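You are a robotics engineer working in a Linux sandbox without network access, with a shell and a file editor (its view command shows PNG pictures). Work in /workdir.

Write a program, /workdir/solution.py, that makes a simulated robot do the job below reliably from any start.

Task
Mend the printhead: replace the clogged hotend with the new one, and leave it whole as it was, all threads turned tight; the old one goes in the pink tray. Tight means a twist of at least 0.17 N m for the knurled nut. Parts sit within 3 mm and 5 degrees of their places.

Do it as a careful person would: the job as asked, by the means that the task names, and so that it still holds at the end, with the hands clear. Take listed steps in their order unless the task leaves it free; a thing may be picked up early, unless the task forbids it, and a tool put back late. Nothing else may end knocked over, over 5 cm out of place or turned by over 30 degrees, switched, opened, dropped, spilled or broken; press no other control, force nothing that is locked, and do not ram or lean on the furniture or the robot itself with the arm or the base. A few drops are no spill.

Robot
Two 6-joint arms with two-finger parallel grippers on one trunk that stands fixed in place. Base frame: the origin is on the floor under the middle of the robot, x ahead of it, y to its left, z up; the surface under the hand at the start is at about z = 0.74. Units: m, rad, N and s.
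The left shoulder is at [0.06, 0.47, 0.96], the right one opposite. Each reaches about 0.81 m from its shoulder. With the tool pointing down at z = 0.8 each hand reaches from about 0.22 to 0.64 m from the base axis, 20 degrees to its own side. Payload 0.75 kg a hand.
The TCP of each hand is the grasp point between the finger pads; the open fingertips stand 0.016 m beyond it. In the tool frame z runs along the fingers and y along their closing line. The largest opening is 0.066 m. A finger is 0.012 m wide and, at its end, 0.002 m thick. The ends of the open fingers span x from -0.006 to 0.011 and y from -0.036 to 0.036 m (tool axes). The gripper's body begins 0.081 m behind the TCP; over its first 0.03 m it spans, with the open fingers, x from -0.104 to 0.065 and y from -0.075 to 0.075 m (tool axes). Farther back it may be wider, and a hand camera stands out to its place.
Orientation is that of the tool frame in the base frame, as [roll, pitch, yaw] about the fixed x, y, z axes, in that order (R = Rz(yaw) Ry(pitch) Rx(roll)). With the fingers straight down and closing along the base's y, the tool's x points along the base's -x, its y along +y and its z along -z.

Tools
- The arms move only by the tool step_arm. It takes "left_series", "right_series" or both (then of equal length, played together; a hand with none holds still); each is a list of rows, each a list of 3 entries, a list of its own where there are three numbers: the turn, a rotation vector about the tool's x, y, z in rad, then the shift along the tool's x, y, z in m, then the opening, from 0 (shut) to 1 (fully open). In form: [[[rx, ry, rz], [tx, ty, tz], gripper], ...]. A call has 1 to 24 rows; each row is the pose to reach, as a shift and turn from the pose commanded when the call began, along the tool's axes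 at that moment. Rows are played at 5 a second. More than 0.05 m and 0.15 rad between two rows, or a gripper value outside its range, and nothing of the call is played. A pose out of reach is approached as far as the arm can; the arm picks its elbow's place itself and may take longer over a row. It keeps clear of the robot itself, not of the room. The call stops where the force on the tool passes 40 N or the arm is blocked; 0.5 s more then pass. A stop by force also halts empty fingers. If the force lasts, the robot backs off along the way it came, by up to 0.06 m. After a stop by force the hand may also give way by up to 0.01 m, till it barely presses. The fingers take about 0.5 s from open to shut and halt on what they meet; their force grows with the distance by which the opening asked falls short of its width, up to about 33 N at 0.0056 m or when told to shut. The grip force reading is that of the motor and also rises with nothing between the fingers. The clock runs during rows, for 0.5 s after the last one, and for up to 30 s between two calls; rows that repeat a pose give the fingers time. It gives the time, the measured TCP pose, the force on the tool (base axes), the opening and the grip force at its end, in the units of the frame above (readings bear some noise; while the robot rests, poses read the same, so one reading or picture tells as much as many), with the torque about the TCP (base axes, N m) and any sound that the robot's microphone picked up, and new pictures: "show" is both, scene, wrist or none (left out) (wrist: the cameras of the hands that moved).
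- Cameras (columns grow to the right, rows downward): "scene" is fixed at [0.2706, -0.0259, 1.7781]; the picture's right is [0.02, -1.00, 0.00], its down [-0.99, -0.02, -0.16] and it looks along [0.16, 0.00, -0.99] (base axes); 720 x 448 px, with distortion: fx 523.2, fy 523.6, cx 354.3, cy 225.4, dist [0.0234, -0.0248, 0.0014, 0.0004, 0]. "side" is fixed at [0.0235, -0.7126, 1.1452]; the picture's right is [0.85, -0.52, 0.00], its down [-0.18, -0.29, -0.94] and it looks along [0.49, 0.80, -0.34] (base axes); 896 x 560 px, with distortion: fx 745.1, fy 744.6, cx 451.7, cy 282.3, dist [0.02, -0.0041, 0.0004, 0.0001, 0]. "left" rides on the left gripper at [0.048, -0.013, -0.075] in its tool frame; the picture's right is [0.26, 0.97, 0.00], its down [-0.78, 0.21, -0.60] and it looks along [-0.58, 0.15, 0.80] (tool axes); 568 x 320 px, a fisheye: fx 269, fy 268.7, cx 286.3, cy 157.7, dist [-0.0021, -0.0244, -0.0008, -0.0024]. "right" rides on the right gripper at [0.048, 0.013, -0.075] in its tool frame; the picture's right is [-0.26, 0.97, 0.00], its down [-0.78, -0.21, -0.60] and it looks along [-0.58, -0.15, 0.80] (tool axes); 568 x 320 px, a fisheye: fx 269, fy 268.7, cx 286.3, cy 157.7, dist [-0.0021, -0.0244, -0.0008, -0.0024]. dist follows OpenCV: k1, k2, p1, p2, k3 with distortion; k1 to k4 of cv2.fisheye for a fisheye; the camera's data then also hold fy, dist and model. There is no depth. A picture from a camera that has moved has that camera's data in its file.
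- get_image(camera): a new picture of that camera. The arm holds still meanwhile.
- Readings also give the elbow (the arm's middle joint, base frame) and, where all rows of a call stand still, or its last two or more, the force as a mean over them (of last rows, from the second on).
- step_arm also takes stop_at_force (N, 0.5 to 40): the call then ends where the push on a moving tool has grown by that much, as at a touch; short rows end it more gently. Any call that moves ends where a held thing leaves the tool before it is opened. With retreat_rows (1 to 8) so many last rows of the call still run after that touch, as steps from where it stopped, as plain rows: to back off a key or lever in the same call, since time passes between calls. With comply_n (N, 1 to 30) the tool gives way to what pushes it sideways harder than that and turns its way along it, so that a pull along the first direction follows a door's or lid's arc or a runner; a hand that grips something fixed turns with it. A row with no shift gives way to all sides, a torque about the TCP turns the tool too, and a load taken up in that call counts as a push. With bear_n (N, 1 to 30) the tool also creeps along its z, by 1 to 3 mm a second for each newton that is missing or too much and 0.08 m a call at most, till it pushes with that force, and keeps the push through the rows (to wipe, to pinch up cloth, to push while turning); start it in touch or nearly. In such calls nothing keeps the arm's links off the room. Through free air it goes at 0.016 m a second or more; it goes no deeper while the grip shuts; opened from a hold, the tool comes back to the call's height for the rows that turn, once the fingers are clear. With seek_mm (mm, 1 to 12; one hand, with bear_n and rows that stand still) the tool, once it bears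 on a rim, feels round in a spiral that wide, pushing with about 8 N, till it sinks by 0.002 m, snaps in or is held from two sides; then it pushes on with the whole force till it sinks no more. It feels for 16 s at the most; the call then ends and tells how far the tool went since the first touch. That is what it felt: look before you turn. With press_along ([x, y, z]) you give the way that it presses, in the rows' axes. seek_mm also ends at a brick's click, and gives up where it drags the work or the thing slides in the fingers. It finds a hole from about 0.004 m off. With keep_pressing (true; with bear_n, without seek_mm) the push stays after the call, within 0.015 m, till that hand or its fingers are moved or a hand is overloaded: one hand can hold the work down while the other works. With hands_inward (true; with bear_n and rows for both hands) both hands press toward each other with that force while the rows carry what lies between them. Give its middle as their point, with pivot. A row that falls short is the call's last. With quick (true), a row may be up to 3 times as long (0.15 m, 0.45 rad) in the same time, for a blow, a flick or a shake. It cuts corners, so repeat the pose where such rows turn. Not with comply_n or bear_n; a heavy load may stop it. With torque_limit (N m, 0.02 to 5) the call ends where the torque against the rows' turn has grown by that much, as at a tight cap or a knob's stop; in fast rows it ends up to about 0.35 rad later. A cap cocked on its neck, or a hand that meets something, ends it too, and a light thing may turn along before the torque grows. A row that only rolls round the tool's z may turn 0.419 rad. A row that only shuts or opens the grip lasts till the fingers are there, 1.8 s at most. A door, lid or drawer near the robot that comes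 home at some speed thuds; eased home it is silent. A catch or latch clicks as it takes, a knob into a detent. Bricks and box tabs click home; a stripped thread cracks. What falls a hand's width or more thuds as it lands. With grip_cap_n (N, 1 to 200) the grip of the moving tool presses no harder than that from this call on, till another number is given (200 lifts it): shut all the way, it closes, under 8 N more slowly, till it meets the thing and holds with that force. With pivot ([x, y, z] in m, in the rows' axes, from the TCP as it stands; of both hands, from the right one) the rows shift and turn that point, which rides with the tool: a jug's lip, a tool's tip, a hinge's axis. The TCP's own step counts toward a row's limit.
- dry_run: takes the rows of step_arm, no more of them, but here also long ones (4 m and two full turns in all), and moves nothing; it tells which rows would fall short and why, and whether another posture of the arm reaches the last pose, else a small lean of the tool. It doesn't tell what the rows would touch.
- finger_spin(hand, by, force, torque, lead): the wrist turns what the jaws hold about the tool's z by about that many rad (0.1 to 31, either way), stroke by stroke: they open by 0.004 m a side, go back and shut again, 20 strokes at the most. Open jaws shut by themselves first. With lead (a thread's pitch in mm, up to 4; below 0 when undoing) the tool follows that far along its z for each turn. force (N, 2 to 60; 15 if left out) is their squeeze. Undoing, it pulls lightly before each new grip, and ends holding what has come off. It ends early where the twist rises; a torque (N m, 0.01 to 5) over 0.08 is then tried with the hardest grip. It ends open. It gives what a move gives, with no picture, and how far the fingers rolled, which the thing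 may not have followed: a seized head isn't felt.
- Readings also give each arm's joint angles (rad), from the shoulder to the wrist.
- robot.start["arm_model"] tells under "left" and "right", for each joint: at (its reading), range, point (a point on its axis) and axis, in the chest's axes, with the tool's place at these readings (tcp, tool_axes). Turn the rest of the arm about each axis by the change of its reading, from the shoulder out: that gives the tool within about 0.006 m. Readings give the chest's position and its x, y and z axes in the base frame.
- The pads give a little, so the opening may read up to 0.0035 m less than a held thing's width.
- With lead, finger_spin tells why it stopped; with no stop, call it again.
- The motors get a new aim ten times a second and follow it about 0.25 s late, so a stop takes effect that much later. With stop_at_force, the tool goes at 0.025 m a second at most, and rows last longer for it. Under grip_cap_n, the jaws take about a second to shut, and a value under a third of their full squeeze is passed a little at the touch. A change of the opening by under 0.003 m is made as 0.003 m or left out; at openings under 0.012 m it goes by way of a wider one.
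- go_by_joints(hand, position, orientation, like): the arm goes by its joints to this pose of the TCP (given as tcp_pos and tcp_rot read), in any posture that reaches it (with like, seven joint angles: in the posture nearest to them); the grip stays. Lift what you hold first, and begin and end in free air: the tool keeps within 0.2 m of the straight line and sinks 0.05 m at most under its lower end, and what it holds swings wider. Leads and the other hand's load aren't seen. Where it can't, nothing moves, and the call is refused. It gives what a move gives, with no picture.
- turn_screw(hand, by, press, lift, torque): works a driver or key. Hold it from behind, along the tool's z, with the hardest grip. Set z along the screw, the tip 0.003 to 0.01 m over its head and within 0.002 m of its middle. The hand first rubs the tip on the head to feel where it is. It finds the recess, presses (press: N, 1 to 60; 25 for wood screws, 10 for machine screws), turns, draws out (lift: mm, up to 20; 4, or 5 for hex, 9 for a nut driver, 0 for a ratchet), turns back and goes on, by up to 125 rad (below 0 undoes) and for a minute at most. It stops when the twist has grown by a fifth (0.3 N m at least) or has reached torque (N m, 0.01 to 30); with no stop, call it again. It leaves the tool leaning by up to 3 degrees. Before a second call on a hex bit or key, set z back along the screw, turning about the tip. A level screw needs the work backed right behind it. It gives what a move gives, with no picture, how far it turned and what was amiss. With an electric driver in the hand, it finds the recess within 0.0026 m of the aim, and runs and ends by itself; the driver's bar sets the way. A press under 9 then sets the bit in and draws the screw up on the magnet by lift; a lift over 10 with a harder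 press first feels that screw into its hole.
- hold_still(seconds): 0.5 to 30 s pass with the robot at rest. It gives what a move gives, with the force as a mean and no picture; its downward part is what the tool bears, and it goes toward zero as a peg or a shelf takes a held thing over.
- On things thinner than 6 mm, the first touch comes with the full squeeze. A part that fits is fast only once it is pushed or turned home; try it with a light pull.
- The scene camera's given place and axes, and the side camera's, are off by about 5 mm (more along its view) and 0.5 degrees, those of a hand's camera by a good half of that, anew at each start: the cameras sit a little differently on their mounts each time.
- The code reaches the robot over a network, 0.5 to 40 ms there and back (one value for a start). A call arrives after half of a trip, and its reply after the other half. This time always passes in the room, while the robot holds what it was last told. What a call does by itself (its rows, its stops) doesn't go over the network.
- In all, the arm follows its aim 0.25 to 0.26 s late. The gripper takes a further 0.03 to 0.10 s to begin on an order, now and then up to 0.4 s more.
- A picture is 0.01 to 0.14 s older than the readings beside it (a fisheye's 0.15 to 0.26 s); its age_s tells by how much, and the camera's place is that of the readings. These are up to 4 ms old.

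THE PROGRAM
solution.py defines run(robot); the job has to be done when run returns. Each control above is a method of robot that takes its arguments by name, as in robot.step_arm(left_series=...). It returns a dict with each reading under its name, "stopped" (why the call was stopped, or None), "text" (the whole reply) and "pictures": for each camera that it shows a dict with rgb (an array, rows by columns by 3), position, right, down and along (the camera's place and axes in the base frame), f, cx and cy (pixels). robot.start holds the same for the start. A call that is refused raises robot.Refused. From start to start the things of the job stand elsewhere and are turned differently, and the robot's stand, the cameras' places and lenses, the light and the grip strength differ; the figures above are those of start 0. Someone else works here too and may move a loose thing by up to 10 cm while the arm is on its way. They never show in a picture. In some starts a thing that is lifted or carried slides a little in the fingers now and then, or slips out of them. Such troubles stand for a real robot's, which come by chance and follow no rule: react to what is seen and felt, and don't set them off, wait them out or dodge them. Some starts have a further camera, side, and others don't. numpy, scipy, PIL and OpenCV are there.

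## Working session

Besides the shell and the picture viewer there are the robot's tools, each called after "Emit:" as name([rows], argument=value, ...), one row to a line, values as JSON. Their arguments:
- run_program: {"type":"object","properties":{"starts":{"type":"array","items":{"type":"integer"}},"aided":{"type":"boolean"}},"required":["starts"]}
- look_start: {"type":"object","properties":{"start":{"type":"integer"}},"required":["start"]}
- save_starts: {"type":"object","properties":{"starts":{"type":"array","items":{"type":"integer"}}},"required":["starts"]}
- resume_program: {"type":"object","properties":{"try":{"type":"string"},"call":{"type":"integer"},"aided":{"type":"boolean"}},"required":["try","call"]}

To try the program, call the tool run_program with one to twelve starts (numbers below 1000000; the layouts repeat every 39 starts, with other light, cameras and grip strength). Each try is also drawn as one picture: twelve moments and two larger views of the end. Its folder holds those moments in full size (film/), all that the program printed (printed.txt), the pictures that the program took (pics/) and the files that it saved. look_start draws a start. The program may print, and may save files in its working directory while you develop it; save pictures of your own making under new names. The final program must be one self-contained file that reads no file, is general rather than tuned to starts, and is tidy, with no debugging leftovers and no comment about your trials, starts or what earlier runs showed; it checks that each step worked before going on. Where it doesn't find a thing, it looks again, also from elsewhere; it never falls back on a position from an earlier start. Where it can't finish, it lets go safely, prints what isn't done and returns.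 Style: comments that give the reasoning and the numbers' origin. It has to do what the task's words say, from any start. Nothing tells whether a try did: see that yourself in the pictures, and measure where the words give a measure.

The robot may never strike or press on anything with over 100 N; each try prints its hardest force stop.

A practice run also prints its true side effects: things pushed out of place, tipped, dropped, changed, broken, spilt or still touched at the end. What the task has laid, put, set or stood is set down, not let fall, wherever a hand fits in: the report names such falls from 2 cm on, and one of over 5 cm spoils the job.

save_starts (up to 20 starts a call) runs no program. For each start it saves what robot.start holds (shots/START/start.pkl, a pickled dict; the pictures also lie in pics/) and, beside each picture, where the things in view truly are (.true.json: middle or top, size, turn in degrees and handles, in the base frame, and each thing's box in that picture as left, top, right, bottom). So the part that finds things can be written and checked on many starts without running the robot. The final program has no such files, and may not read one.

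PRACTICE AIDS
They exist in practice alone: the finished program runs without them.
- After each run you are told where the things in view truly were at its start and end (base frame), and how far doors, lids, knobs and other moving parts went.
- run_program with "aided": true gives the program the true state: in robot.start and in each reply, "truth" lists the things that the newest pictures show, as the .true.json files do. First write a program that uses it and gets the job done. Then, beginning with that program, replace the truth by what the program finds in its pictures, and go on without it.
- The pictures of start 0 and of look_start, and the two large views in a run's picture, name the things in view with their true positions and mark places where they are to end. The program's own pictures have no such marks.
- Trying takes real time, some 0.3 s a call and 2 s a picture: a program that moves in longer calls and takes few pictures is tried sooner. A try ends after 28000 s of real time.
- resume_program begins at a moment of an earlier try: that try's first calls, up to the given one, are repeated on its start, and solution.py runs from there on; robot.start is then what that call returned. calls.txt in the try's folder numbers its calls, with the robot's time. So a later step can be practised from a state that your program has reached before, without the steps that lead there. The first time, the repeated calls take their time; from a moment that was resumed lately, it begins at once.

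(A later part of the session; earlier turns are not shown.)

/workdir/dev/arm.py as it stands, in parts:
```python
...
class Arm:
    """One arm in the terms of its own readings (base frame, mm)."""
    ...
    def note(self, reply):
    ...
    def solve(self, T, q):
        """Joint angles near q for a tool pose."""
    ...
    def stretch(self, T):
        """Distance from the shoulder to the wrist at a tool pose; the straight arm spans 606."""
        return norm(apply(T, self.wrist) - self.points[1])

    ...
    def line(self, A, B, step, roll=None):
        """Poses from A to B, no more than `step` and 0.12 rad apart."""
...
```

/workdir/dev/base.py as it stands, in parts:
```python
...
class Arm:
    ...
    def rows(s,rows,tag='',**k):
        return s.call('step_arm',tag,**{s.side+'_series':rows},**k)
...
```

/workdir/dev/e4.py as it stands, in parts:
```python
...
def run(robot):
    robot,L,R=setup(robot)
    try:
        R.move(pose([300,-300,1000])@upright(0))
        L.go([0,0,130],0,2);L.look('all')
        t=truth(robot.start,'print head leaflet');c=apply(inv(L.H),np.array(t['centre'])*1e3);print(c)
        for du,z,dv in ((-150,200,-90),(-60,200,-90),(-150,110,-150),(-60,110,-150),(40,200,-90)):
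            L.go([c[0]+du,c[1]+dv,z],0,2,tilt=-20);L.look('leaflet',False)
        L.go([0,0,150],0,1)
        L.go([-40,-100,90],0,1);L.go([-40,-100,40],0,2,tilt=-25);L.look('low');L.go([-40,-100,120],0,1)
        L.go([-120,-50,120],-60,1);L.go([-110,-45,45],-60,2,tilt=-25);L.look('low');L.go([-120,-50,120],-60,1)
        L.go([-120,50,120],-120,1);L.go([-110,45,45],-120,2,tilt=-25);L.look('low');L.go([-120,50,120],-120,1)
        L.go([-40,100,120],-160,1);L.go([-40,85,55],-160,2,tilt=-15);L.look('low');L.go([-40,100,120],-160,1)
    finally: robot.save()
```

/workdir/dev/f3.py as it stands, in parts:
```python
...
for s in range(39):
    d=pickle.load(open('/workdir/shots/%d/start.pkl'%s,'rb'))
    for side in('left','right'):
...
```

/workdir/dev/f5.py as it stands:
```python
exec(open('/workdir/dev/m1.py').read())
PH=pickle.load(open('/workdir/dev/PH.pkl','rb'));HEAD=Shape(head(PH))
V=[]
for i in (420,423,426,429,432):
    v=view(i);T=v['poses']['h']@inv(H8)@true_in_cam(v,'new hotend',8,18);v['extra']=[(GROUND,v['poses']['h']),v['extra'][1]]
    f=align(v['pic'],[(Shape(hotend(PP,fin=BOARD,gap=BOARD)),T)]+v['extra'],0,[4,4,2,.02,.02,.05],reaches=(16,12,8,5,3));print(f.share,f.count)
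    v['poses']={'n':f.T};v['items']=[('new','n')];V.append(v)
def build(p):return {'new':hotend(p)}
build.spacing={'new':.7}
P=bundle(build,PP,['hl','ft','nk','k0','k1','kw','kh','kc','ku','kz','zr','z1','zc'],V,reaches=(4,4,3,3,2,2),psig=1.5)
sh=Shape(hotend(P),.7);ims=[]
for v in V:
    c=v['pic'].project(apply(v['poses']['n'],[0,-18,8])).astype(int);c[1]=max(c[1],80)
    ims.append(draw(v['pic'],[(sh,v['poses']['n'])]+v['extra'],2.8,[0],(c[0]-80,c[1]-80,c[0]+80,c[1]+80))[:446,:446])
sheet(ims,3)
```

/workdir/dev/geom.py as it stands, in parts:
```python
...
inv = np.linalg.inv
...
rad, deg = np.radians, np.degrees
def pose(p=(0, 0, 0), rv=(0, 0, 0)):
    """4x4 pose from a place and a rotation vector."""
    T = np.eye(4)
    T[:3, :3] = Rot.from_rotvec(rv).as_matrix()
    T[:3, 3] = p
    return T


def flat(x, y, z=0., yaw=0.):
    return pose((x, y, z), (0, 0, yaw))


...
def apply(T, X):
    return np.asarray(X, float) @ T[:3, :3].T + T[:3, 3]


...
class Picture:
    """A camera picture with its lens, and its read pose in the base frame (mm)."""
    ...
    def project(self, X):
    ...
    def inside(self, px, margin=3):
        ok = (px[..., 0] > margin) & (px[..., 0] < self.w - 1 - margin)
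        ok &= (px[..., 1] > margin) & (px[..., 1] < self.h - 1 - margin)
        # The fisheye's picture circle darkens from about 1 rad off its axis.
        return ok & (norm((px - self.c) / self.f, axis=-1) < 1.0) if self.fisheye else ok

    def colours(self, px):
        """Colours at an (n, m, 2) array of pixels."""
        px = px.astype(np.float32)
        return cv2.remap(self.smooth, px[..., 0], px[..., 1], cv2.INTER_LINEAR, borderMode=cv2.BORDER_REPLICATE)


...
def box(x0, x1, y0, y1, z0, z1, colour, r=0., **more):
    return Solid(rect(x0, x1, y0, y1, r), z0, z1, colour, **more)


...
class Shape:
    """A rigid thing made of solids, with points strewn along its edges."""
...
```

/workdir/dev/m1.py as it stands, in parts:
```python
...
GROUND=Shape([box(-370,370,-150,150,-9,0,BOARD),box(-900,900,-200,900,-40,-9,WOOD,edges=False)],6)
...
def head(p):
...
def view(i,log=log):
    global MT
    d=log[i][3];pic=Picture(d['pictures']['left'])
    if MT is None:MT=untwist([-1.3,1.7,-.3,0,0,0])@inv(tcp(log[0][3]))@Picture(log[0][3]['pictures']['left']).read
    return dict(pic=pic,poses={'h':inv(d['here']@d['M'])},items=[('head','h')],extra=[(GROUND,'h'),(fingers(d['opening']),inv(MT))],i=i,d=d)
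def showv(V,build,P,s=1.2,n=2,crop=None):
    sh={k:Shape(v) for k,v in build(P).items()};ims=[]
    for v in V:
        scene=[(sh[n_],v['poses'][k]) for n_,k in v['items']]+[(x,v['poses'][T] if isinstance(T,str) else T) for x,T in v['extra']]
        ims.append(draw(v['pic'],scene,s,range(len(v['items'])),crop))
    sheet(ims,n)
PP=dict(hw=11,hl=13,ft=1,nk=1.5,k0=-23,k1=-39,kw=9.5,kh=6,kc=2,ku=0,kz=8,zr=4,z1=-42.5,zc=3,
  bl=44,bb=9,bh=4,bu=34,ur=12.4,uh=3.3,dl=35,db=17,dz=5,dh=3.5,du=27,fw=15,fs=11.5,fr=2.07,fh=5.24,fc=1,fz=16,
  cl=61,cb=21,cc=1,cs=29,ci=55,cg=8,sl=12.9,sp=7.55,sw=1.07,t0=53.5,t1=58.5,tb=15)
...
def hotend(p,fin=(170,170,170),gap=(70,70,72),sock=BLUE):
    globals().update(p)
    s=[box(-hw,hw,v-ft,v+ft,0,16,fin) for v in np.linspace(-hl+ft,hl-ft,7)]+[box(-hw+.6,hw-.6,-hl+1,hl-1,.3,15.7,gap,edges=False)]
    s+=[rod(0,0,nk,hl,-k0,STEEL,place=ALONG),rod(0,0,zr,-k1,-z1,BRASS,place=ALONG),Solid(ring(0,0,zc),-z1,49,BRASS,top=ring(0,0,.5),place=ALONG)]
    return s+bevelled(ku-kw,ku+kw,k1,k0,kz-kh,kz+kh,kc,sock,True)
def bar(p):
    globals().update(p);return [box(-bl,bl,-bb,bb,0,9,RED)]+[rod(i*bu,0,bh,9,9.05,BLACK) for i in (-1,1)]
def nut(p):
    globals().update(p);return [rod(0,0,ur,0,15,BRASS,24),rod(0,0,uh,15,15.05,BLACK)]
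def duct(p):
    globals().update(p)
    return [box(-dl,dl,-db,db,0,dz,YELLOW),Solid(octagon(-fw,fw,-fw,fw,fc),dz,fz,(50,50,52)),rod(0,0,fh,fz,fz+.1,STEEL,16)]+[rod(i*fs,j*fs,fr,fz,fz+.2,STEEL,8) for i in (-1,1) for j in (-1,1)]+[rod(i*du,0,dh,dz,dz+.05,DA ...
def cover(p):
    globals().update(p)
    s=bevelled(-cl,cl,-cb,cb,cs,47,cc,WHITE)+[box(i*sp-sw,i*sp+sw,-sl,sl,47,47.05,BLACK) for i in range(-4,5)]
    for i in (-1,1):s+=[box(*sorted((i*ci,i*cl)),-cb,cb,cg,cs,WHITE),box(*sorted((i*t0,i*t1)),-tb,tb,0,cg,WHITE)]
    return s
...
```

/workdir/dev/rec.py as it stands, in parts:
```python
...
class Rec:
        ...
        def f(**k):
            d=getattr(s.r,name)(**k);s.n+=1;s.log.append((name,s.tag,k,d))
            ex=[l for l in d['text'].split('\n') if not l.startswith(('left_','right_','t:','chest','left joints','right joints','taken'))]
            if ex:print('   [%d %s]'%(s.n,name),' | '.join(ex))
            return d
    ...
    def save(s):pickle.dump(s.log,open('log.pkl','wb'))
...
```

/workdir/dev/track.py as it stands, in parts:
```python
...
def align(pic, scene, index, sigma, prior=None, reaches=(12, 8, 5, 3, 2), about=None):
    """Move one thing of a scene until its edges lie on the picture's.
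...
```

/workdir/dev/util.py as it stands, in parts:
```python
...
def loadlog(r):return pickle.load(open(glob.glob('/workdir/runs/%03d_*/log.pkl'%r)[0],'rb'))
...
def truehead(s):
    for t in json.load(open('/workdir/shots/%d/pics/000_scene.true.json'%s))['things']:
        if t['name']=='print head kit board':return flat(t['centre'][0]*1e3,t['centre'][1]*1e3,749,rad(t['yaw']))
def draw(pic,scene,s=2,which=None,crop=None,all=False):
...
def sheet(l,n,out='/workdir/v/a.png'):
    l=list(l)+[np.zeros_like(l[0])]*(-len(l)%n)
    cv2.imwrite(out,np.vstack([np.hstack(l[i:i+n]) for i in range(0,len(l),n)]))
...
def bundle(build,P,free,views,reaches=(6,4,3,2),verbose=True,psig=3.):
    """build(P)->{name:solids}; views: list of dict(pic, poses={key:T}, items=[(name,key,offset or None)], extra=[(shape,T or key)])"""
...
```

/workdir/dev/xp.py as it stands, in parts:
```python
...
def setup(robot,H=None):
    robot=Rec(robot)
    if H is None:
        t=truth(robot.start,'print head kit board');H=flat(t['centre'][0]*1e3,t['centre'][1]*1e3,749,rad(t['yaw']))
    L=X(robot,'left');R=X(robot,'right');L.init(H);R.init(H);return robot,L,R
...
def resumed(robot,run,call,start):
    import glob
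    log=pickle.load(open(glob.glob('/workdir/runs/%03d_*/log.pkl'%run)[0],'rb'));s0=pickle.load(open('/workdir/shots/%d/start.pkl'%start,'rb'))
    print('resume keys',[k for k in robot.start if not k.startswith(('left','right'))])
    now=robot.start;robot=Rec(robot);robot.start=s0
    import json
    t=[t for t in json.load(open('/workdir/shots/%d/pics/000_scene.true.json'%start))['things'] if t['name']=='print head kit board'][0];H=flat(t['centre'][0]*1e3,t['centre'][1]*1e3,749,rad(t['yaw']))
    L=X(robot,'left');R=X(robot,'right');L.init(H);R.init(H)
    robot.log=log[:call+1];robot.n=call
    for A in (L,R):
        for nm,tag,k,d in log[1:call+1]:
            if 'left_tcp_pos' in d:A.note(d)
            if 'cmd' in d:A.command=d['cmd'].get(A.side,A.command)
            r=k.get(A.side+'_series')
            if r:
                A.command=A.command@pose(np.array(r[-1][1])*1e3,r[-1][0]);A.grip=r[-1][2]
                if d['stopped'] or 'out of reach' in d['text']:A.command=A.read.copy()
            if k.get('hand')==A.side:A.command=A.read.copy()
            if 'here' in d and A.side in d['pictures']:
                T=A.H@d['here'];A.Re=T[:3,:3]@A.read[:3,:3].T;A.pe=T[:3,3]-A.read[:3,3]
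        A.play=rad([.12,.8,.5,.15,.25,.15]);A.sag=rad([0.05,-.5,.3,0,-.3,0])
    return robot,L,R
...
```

View /workdir/v/a.png

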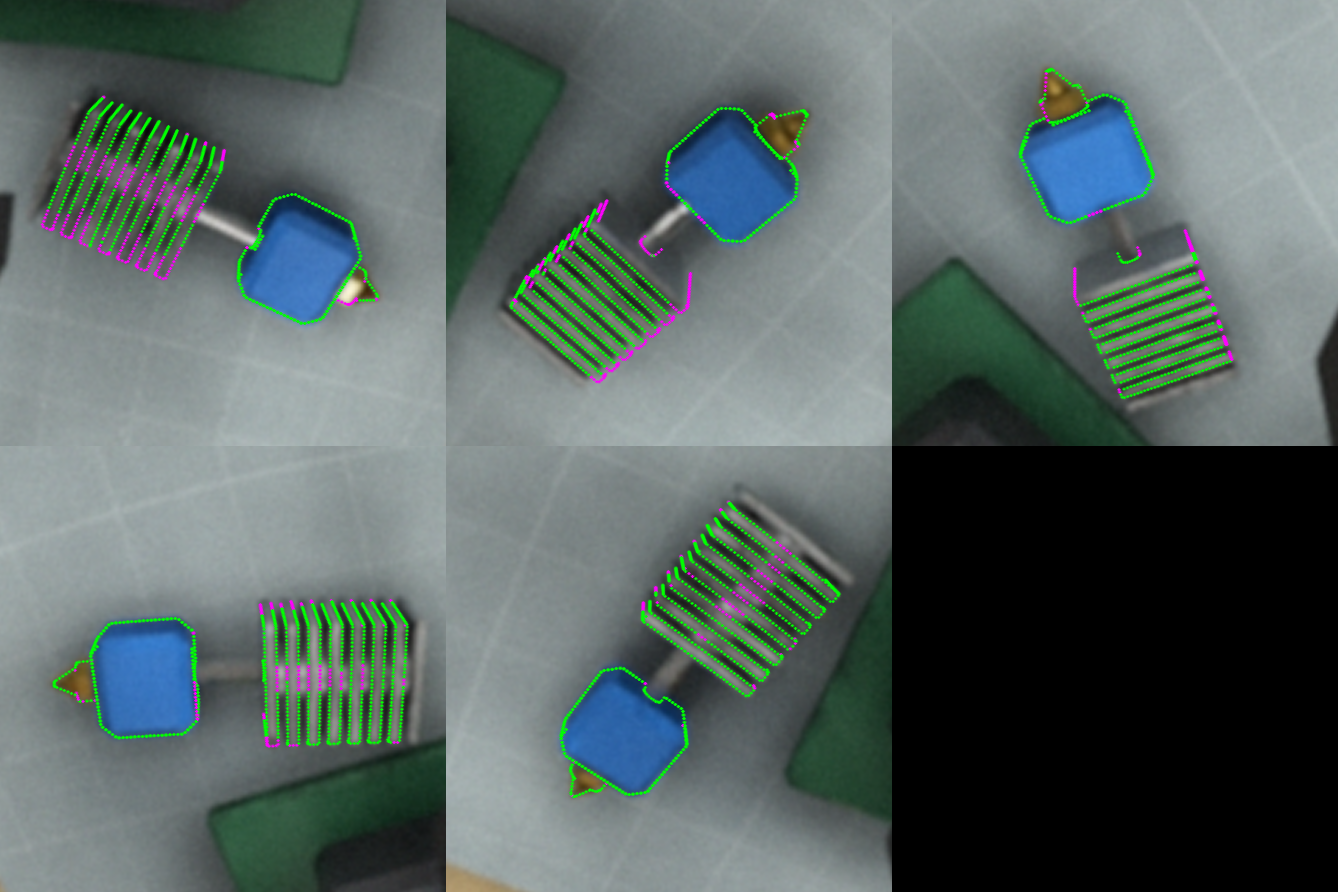

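```bash
cd /workdir; sed -i 's/np.linspace(-hl+ft,hl-ft,7)/np.linspace(-hl+ft,hl-ft,8)/; s/k0=-23,k1=-39,kw=9.5,kh=6,kc=2,/k0=-24.3,k1=-41,kw=9.3,kh=6.5,kc=2.6,/; s/z1=-42.5,zc=3/z1=-44.8,zc=2.7/; s/ft=1,nk=1.5/ft=.9,nk=1.8/; s/zr=4,/zr=3.5,/' dev/m1.py; sed -i "s/\['hl','ft'/['hw','ft'/" dev/f5.py; python3 dev/f5.py | tail -2; cp v/a.png v/b.png
cat > dev/f6.py <<'E'
exec(open('/workdir/dev/m1.py').read())
PH=pickle.load(open('/workdir/dev/PH.pkl','rb'))
def build(p):return {'head':head(p),'bar':bar(p),'nut':nut(p),'duct':duct(p),'cover':cover(p),'old':hotend(p,fin=(70,55,42),gap=(25,22,20),sock=(70,58,52))}
P={**PH,**PP};V=[]
SEAT={'bar':flat(0,0,44),'nut0':flat(-34,0,53),'nut1':flat(34,0,53),'duct':flat(0,-43,44),'cover':flat(0,0,29),'old':flat(0,0,28)}
def add(i,names,held=None):
    v=view(i)
    for n in names:v['poses'][n]=v['poses']['h']@SEAT[n];v['items'].append((n.rstrip('01'),n))
    V.append(v)
def seated(p):
    b=build(p);out={}
    def mv(s,T):
        import copy
        t=copy.copy(s);t.normals=s.normals@T[:3,:3].T;t.offsets=s.offsets+t.normals@T[:3,3];t.corners=apply(T,s.corners)
        t.edges=np.concatenate([apply(T,s.edges[:,:2]),s.edges[:,2:]@T[:3,:3].T],1);return t
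    S=dict(SEAT,nut0=flat(-p['n0'],p['n0v'],p['nutz']),nut1=flat(p['n0'],p['n0v'],p['nutz']),duct=flat(p['d_u'],p['d_v'],44),cover=flat(p['c_u'],p['c_v'],29),bar=flat(p['b_u'],p['b_v'],44))
    for stage,names in dict(all=['old','bar','duct','cover'],nc=['old','bar','nut0','nut1','duct'],nd=['old','bar','nut0','nut1'],nn=['old','bar'],nb=['old'],em=[]).items():
        out[stage]=b['head']+[mv(s,S[n]) for n in names for s in b[n.rstrip('01')]]
    return out
P.update(n0=34,n0v=0,nutz=53,d_u=0,d_v=-43,c_u=0,c_v=0,b_u=0,b_v=0)
st={'all':'all','no cover':'nc','no duct':'nd','no nuts':'nn','no bar':'nb','empty':'em'}
for i,l in enumerate(log):
    if l[0]=='get_image' and l[1] in st:
        v=view(i);v['items']=[(st[l[1]],'h')];V.append(v)
print(len(V))
P=bundle(seated,P,[],V,reaches=(5,))
free='gz gc bw b0 b1 bc sx sy sr mw m0 m1 mz mc mh mr pa pb pv pz su sa sb sz tu hr tr qu qv nr nz bl bb bh bu ur uh dl db dz dh du fw fs fr fh fc fz cl cb cc sl sp sw n0 n0v nutz d_u d_v c_u c_v b_u b_v'.split()
P=bundle(seated,P,free,V,reaches=(4,3,3,2,2),psig=1.5)
pickle.dump(P,open('/workdir/dev/PA.pkl','wb'))
showv([v for v in V if v['i'] in (16,18,44,63,97,312)],seated,P,1.2,2)
E
python3 dev/f6.py
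```

```text
reach 2 n 4824 med 0.251413044429767
hw=10.74(0.05), ft=0.91(0.01), nk=1.86(0.15), k0=-24.67(0.06), k1=-41.37(0.08), kw=9.28(0.04), kh=6.38(0.12), kc=2.57(0.07), ku=0.19(0.05), kz=8.71(0.14), zr=3.33(0.11), z1=-45.32(0.16), zc=2.73(0.23)
41
reach 5 n 68199 med 0.5635828406597411
reach 4 n 67185 med 0.39309363162637884
reach 3 n 66338 med 0.34480248779437705
reach 3 n 66448 med 0.3384319269784348
reach 2 n 63452 med 0.316076176208011
reach 2 n 63330 med 0.31137625482042447
gz=8.17(0.12), gc=1.84(0.10), bw=63.89(0.04), b0=-57.71(0.03), b1=28.14(0.03), bc=3.06(0.05), sx=54.26(0.04), sy=-50.07(0.04), sr=3.05(0.02), mw=21.19(0.02), m0=33.78(0.03), m1=76.14(0.06), mz=33.02(0.06), mc=2.77(0.04), mh=15.45(0.02), mr=1.97(0.02), pa=14.52(0.01), pb=16.51(0.01), pv=0.11(0.02), pz=33.29(0.05), su=55.97(0.03), sa=5.89(0.01), sb=18.34(0.02), sz=35.72(0.04), tu=33.90(0.03), hr=4.88(0.03), tr=3.12(0.02), qu=26.95(0.03), qv=-42.80(0.03), nr=1.80(0.02), nz=56.33(0.10), bl=44.08(0.06), bb=8.95(0.02), bh=3.97(0.05), bu=33.91(0.06), ur=12.19(0.02), uh=2.97(0.03), dl=35.28(0.04), db=17.24(0.03), dz=4.76(0.10), dh=3.60(0.07), du=27.12(0.09), fw=14.82(0.02), fs=11.46(0.03), fr=2.10(0.03), fh=5.32(0.02), fc=0.18(0.14), fz=16.03(0.08), cl=61.37(0.11), cb=21.33(0.04), cc=1.24(0.14), sl=12.92(0.03), sp=7.53(0.01), sw=1.06(0.01), n0=34.03(0.03), n0v=0.17(0.03), nutz=52.71(0.08), d_u=-0.01(0.03), d_v=-42.88(0.04), c_u=-0.13(0.03), c_v=-0.05(0.05), b_u=0.71(0.05), b_v=-0.09(0.02)
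```

View /workdir/v/a.png

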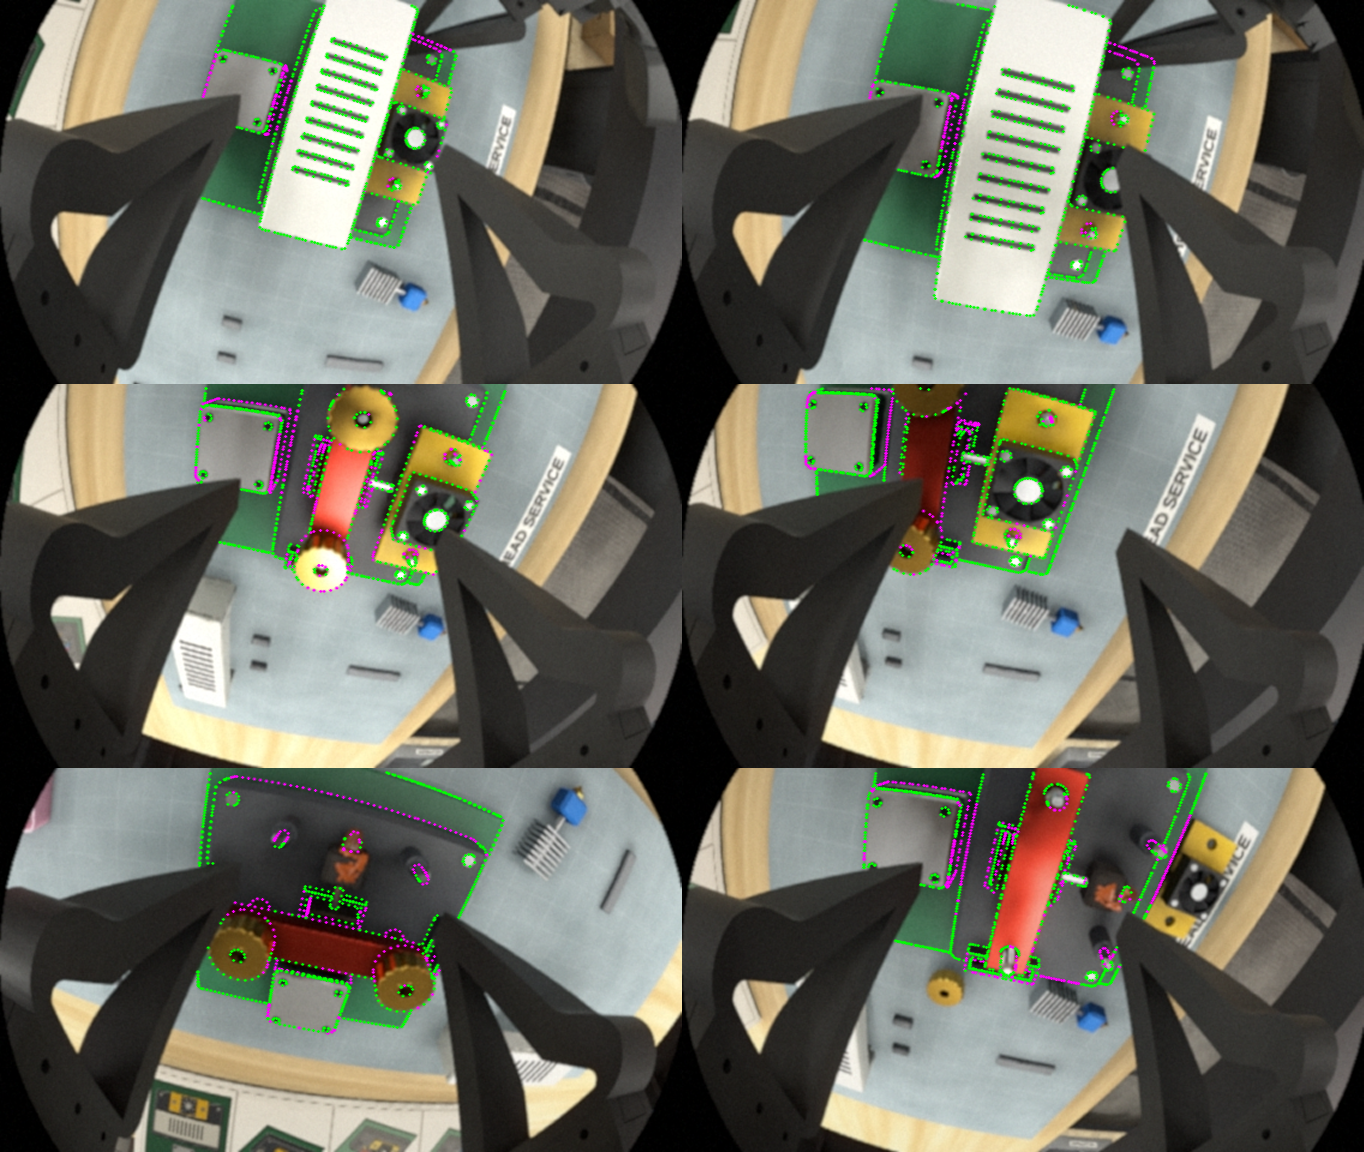

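```bash
cd /workdir; cat > dev/an5.py <<'E'
exec(open('/workdir/dev/m1.py').read())
PA=pickle.load(open('/workdir/dev/PA.pkl','rb'))
U,Vv=np.meshgrid(np.arange(-400,400.),np.arange(180,-180.,-1));G=np.stack([U,Vv,U*0+4],-1);ims=[];out=[]
for s in range(39):
    d=pickle.load(open('/workdir/shots/%d/start.pkl'%s,'rb'));pic=Picture(d['pictures']['scene']);H=truehead(s)
    T=inv(pic.read)@H;f=align(pic,[(GROUND,T)],0,[8,8,5,.01,.01,.02]);T=f.T
    px=pic.project(apply(T,G));im=pic.colours(px);im[~pic.inside(px)]=np.nan;ims.append(im)
    th={t['name']:t for t in json.load(open('/workdir/shots/%d/pics/000_scene.true.json'%s))['things']}
    n=th.get('new hotend');L=th.get('print head leaflet')
    out.append((s,round(f.share,2),th['print head kit board']['foot_top_z'][0],H[:2,3].round(),pic.read[:3,3].round(),n and (apply(inv(H),np.array(n['centre'])*1e3).round(),n['tilt']),L and apply(inv(H),np.array(L['centre'])*1e3).round()[:2],pic.inside(px).mean().round(2)))
for o in out:print(*o)
m=np.nanmedian(ims,0).astype(np.uint8)[:,:,::-1];m=cv2.resize(m,None,fx=1.7,fy=1.7)
for u in range(-400,400,50):cv2.putText(m,str(u),(int((u+400)*1.7),12),0,.4,(0,0,255));cv2.line(m,(int((u+400)*1.7),14),(int((u+400)*1.7),30),(0,0,255))
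for v in range(-150,151,50):cv2.putText(m,str(v),(0,int((180-v)*1.7)),0,.4,(0,0,255));cv2.line(m,(30,int((180-v)*1.7)),(45,int((180-v)*1.7)),(0,0,255))
cv2.imwrite('/workdir/v/a.png',m);np.save('/workdir/v/ortho.npy',np.nanmedian(ims,0))
E
python3 dev/an5.py
```

```text
0 0.79 0.74 [479.  57.] [ 271.  -26. 1778.] (array([-192.,   29.,   11.]), 90) None 1.0
1 0.79 0.74 [491. 131.] [ 542. -214. 1692.] (array([-222.,   -2.,    8.]), 0) None 1.0
2 0.83 0.74 [424.  59.] [ -82.   64. 2075.] (array([-208.,   13.,   13.]), 12) [-108.  295.] 1.0
3 0.83 0.74 [399. 118.] [ 191.  141. 1781.] (array([-194.,    4.,   12.]), 8) [-46. 344.] 0.92
4 0.85 0.74 [447. 133.] [ 117.   98. 2119.] (array([-215.,    7.,   13.]), 9) [-118.  314.] 1.0
5 0.86 0.74 [456.  78.] [ 245.   13. 1747.] (array([-226.,  -92.,    8.]), 0) [-44. 295.] 1.0
6 0.7 0.74 [447.  83.] [ 103.  160. 1691.] (array([-218.,  -29.,    8.]), 0) None 0.97
7 0.7 0.74 [417.  85.] [ 187.   52. 1741.] (array([-158., -104.,    9.]), 1) None 0.98
8 0.79 0.74 [418. 156.] [  90.   -7. 1726.] (array([-108.,  -87.,    8.]), 0) [-62. 314.] 1.0
9 0.84 0.74 [471. 111.] [ 118.   31. 1740.] (array([-208.,  -98.,   11.]), 7) None 1.0
10 0.84 0.74 [451. 102.] [ 118.    6. 1744.] (array([-179.,    6.,   12.]), 14) None 1.0
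11 0.9 0.74 [406.  82.] [ 484.  -65. 1760.] (array([-158.,   42.,   14.]), 11) [  7. 308.] 0.95
12 0.78 0.74 [413.  80.] [ 169.  116. 1760.] (array([-205., -114.,   11.]), 17) [ 25. 331.] 0.98
13 0.81 0.74 [475. 121.] [ 107.  -32. 1659.] (array([-229., -121.,    8.]), 0) [ 48. 291.] 1.0
14 0.83 0.74 [457. 194.] [ 107.  168. 2095.] (array([-197., -117.,   12.]), 11) [-54. 309.] 1.0
15 0.88 0.74 [464. 102.] [ 258.   18. 1744.] (array([-199.,  -97.,   12.]), 8) [ 14. 318.] 1.0
16 0.78 0.74 [459. 218.] [ 115.  139. 1665.] (array([-168.,    4.,    8.]), 0) None 1.0
17 0.85 0.74 [417. 194.] [ 194.  -10. 1764.] (array([-219.,   19.,    8.]), 0) None 1.0
18 0.82 0.74 [407. 105.] [ 202.  107. 1742.] (array([-116.,  -87.,    8.]), 0) [-19. 300.] 0.98
19 0.82 0.74 [461.  53.] [ 444.  -88. 1760.] (array([-207.,  -78.,   12.]), 7) None 1.0
20 0.84 0.74 [419.  35.] [ -88.  -95. 2021.] (array([-169.,   50.,   12.]), 27) [ 13. 318.] 1.0
21 0.77 0.74 [405.  23.] [ 134. -236. 1703.] (array([-178.,  -86.,   14.]), 0) None 1.0
22 0.75 0.74 [406.  50.] [ 111.  -71. 1714.] (array([-135.,  -91.,    8.]), 0) [-48. 300.] 1.0
23 0.8 0.74 [451. 132.] [ 190.  115. 1735.] (array([-226.,  -14.,    8.]), 0) None 1.0
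24 0.78 0.74 [475. 208.] [ 128.   17. 1654.] (array([-209.,  -82.,    8.]), 0) None 1.0
25 0.7 0.74 [425.  15.] [ 207.   32. 1784.] (array([-210.,  -39.,   11.]), 6) None 1.0
26 0.84 0.74 [417.  80.] [ -84.  -72. 2027.] (array([-200.,  -31.,   11.]), 6) [-14. 305.] 1.0
27 0.9 0.74 [421. 117.] [ 110.  148. 1716.] (array([-215.,   -5.,    8.]), 0) [-35. 321.] 0.98
28 0.84 0.74 [447. 163.] [ 196.   13. 1741.] (array([-166.,  -38.,    8.]), 0) None 1.0
29 0.89 0.74 [447. 105.] [  30.  -69. 2036.] (array([-194.,  -23.,    8.]), 0) [103. 305.] 1.0
30 0.79 0.74 [471.  43.] [ 251. -244. 1704.] (array([-230.,  -91.,    8.]), 0) None 1.0
31 0.78 0.74 [396.  -9.] [  40.  -29. 1744.] (array([-187.,   14.,   13.]), 9) [-51. 326.] 1.0
32 0.87 0.74 [418.  64.] [  -5.  -27. 2083.] (array([-155., -112.,   10.]), 14) [-31. 313.] 1.0
33 0.78 0.74 [411. 101.] [ 189.  -79. 1766.] (array([-155.,   56.,    8.]), 0) [-49. 309.] 1.0
34 0.8 0.74 [415. 106.] [ 127.    4. 1760.] (array([ -99., -104.,    8.]), 0) [-59. 301.] 1.0
35 0.79 0.74 [402. 190.] [ 132.  160. 1712.] (array([-185.,   11.,   13.]), 9) [ 73. 305.] 1.0
36 0.89 0.74 [459.  65.] [ 506.  -81. 2104.] (array([-206.,  -18.,    8.]), 0) None 1.0
37 0.69 0.74 [477. 216.] [ 274.  192. 1721.] (array([-187.,    2.,   10.]), 3) None 0.97
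38 0.72 0.74 [421. 101.] [  43.  154. 1708.] (array([-225.,  -29.,    8.]), 0) None 0.94
```

View /workdir/v/a.png

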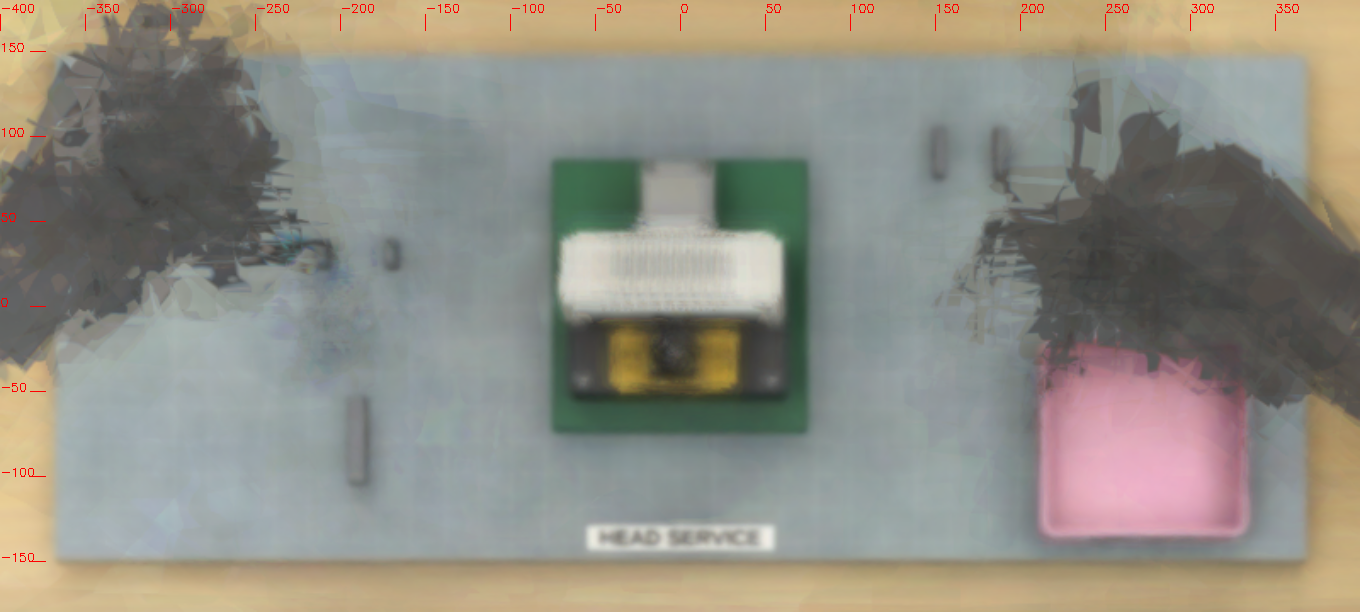

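```bash
cd /workdir; cat > dev/f7.py <<'E'
exec(open('/workdir/dev/m1.py').read())
PA=pickle.load(open('/workdir/dev/PA.pkl','rb'))
RIB=(100,100,105)
R0=dict(a_u=-170,a_v=30,b_u=-210,b_v=30,sw_=4,sl_=9,sh_=8,c_u=-190,c_v=-80,cw=5,cl_=26,ch=6,e_u=-290,e_v=85,ew=4,el=22,eh=8)
def ribs(p):
    globals().update(p)
    return [box(u-w,u+w,v-l,v+l,0,h,RIB) for u,v,w,l,h in ((a_u,a_v,sw_,sl_,sh_),(b_u,b_v,sw_,sl_,sh_),(c_u,c_v,cw,cl_,ch),(e_u,e_v,ew,el,eh))]
V=[]
for i in (41,437,442,447,452,457,462,420):
    v=view(i);v['items']=[('r','h')];V.append(v)
def build(p):return {'r':ribs(p)}
ims=[draw(v['pic'],[(Shape(ribs(R0)),v['poses']['h'])],.8,all=True) for v in V];sheet(ims,3)
E
python3 dev/f7.py
```

```text
(no output)
```

View /workdir/v/a.png

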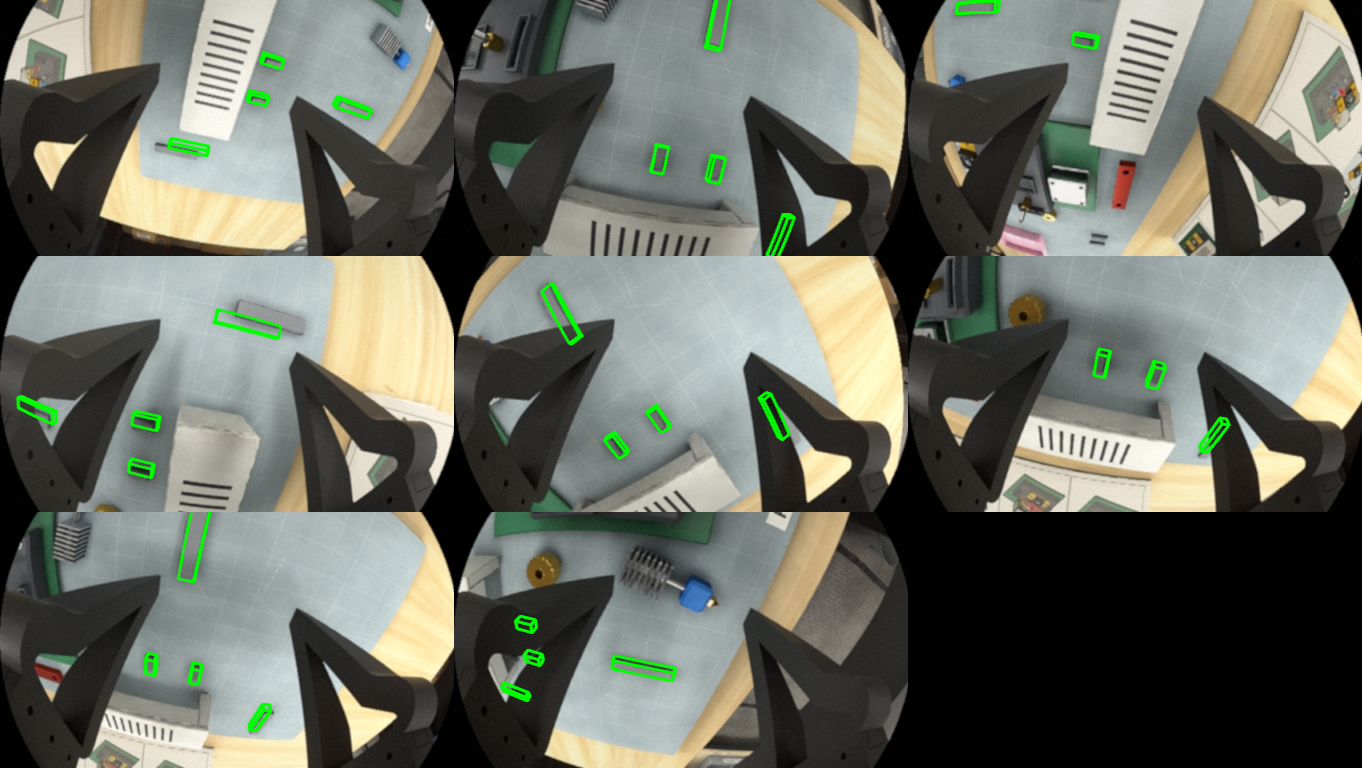

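```bash
cd /workdir; cat > dev/an6.py <<'E'
exec(open('/workdir/dev/util.py').read());exec(open('/workdir/dev/arm.py').read())
log=loadlog(16)
class Rb:start=log[0][3]
A=Arm(Rb,'left');rows=[]
for i,(nm,tag,k,d) in enumerate(log[1:],1):
    if 'left_series' not in k:continue
    r=k['left_series'];q0=A.q.copy();A.command=A.command@pose(np.array(r[-1][1])*1e3,r[-1][0]);A.note(d)
    if d['stopped']:A.command=A.read.copy()
    qc=A.solve(A.command,A.q);rows.append(np.r_[i,deg(A.q-q0),deg(qc-A.q),A.stretch(A.read),d['left_gripper_force']])
R=np.array(rows);R=R[(R[:,0]>40)&((R[:,0]<112)|(R[:,0]>305))]
for j in range(6):
    print('joint',j)
    for lo,hi in ((-400,-5),(-5,-1),(-1,-.3),(-.3,-.05),(-.05,.05),(.05,.3),(.3,1),(1,5),(5,400)):
        k=(R[:,1+j]>lo)&(R[:,1+j]<=hi)
        if k.sum():print('  move %6.2f..%6.2f n=%3d lag med %.2f  p10 %.2f p90 %.2f'%(lo,hi,k.sum(),*np.percentile(R[k,7+j],[50,10,90])))
print(R[(R[:,0]>360)&(R[:,0]<384)][:,[0,1,2,3,4,5,7,8,9,10,11]])
E
python3 dev/an6.py
```

```text
joint 0
  move -400.00.. -5.00 n=  6 lag med 0.04  p10 -0.13 p90 0.17
  move  -5.00.. -1.00 n=  6 lag med -0.04  p10 -0.12 p90 -0.02
  move  -1.00.. -0.30 n=  9 lag med -0.03  p10 -0.14 p90 0.10
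  move  -0.30.. -0.05 n= 25 lag med 0.01  p10 -0.09 p90 0.11
  move  -0.05..  0.05 n= 58 lag med 0.12  p10 -0.08 p90 0.27
  move   0.05..  0.30 n= 29 lag med 0.21  p10 0.11 p90 0.36
  move   0.30..  1.00 n=  6 lag med 0.24  p10 0.13 p90 0.30
  move   1.00..  5.00 n=  7 lag med 0.15  p10 0.04 p90 0.25
  move   5.00..400.00 n=  6 lag med 0.15  p10 0.03 p90 0.22
joint 1
  move -400.00.. -5.00 n= 18 lag med -1.23  p10 -1.60 p90 -0.83
  move  -5.00.. -1.00 n= 16 lag med -1.22  p10 -1.67 p90 -1.09
  move  -1.00.. -0.30 n= 16 lag med -1.26  p10 -1.38 p90 -1.12
  move  -0.30.. -0.05 n= 21 lag med -1.21  p10 -1.35 p90 -0.81
  move  -0.05..  0.05 n= 26 lag med 0.14  p10 -1.30 p90 0.44
  move   0.05..  0.30 n= 16 lag med 0.28  p10 0.14 p90 0.43
  move   0.30..  1.00 n= 10 lag med 0.21  p10 0.05 p90 0.32
  move   1.00..  5.00 n= 13 lag med 0.26  p10 0.12 p90 0.45
  move   5.00..400.00 n= 16 lag med 0.24  p10 0.09 p90 0.54
joint 2
  move -400.00.. -5.00 n=  8 lag med -0.03  p10 -0.47 p90 0.14
  move  -5.00.. -1.00 n= 21 lag med -0.11  p10 -0.40 p90 0.28
  move  -1.00.. -0.30 n= 12 lag med -0.12  p10 -0.45 p90 0.13
  move  -0.30.. -0.05 n= 14 lag med -0.06  p10 -0.21 p90 0.10
  move  -0.05..  0.05 n= 24 lag med 0.33  p10 -0.32 p90 0.57
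  move   0.05..  0.30 n= 17 lag med 0.54  p10 0.28 p90 0.80
  move   0.30..  1.00 n= 24 lag med 0.55  p10 0.36 p90 0.70
  move   1.00..  5.00 n= 21 lag med 0.59  p10 0.42 p90 0.87
  move   5.00..400.00 n= 11 lag med 0.77  p10 0.50 p90 0.88
joint 3
  move -400.00.. -5.00 n=  4 lag med -0.26  p10 -0.65 p90 -0.05
  move  -5.00.. -1.00 n=  1 lag med -0.90  p10 -0.90 p90 -0.90
  move  -1.00.. -0.30 n= 25 lag med -0.05  p10 -0.42 p90 0.13
  move  -0.30.. -0.05 n= 22 lag med -0.01  p10 -0.51 p90 0.21
  move  -0.05..  0.05 n= 39 lag med -0.00  p10 -0.37 p90 0.30
  move   0.05..  0.30 n= 34 lag med 0.09  p10 -0.25 p90 0.38
  move   0.30..  1.00 n= 19 lag med 0.03  p10 -0.50 p90 0.18
  move   1.00..  5.00 n=  3 lag med 0.20  p10 -0.21 p90 0.29
  move   5.00..400.00 n=  5 lag med -0.07  p10 -0.14 p90 0.26
joint 4
  move -400.00.. -5.00 n= 18 lag med -0.46  p10 -0.65 p90 -0.05
  move  -5.00.. -1.00 n= 16 lag med -0.31  p10 -0.56 p90 -0.10
  move  -1.00.. -0.30 n= 19 lag med -0.27  p10 -0.49 p90 -0.05
  move  -0.30.. -0.05 n= 21 lag med -0.27  p10 -0.57 p90 -0.06
  move  -0.05..  0.05 n= 18 lag med -0.17  p10 -0.51 p90 0.12
  move   0.05..  0.30 n= 16 lag med -0.06  p10 -0.39 p90 0.13
  move   0.30..  1.00 n= 13 lag med -0.06  p10 -0.28 p90 0.17
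  move   1.00..  5.00 n= 13 lag med 0.04  p10 -0.21 p90 0.32
  move   5.00..400.00 n= 18 lag med -0.09  p10 -0.49 p90 0.35
joint 5
  move -400.00.. -5.00 n= 29 lag med -0.09  p10 -0.37 p90 0.30
  move  -5.00.. -1.00 n=  3 lag med 0.25  p10 0.02 p90 0.63
  move  -1.00.. -0.30 n= 18 lag med 0.00  p10 -0.23 p90 0.26
  move  -0.30.. -0.05 n= 20 lag med -0.07  p10 -0.51 p90 0.17
  move  -0.05..  0.05 n= 21 lag med 0.19  p10 -0.24 p90 0.57
  move   0.05..  0.30 n= 14 lag med 0.27  p10 0.13 p90 0.49
  move   0.30..  1.00 n= 23 lag med 0.35  p10 0.04 p90 0.66
  move   1.00..  5.00 n=  4 lag med 0.42  p10 0.11 p90 0.81
  move   5.00..400.00 n= 20 lag med 0.32  p10 0.14 p90 0.67
[[361.    -0.55   0.41  -2.41  -0.09   2.5    0.09   0.19  -0.03  -0.13  -0.03]
 [362.     0.01   0.02  -0.04  -0.11   0.05   0.06   0.18  -0.09  -0.02   0.02]
 [363.     0.04  -0.28   0.5    0.33   0.07   0.29  -1.16   0.44  -0.02  -0.01]
 [365.     0.14   2.81   0.41  -0.42  -2.95   0.21   0.11   0.65  -0.01  -0.6 ]
 [366.     0.01  -0.04   0.07   0.08  -0.2    0.18  -1.37   0.61   0.09  -0.44]
 [368.    -0.15   1.92   0.74   0.02  -3.15  -0.03   0.46   0.37   0.15  -0.22]
 [369.    -0.02   0.33  -0.25   0.06   0.2   -0.01   0.31  -0.25   0.1    0.14]
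 [371.    -0.06   0.02  -0.03   0.     0.02   0.05   0.29  -0.22   0.09   0.12]
 [373.    -0.32  -0.72   0.39   0.98  -0.09  -0.04  -1.33   0.65   0.4   -0.34]
 [375.    -0.06  -0.73   0.61   0.35  -0.32  -0.02  -1.18   0.49   0.05  -0.27]
 [377.    -0.04  -0.34  -0.33   0.1    0.99   0.08  -1.15  -0.42  -0.27   0.33]
 [379.     0.    -0.81  -0.76  -0.04   1.53   0.34  -1.34  -0.09  -0.5    0.14]
 [381.     0.35  -2.84  -1.32  -0.94   4.45   0.33  -1.21  -0.39  -0.36   0.32]
 [383.    16.66  10.77 -19.11  -0.75   8.77  -0.05   0.36  -0.59   0.24   0.45]]
```

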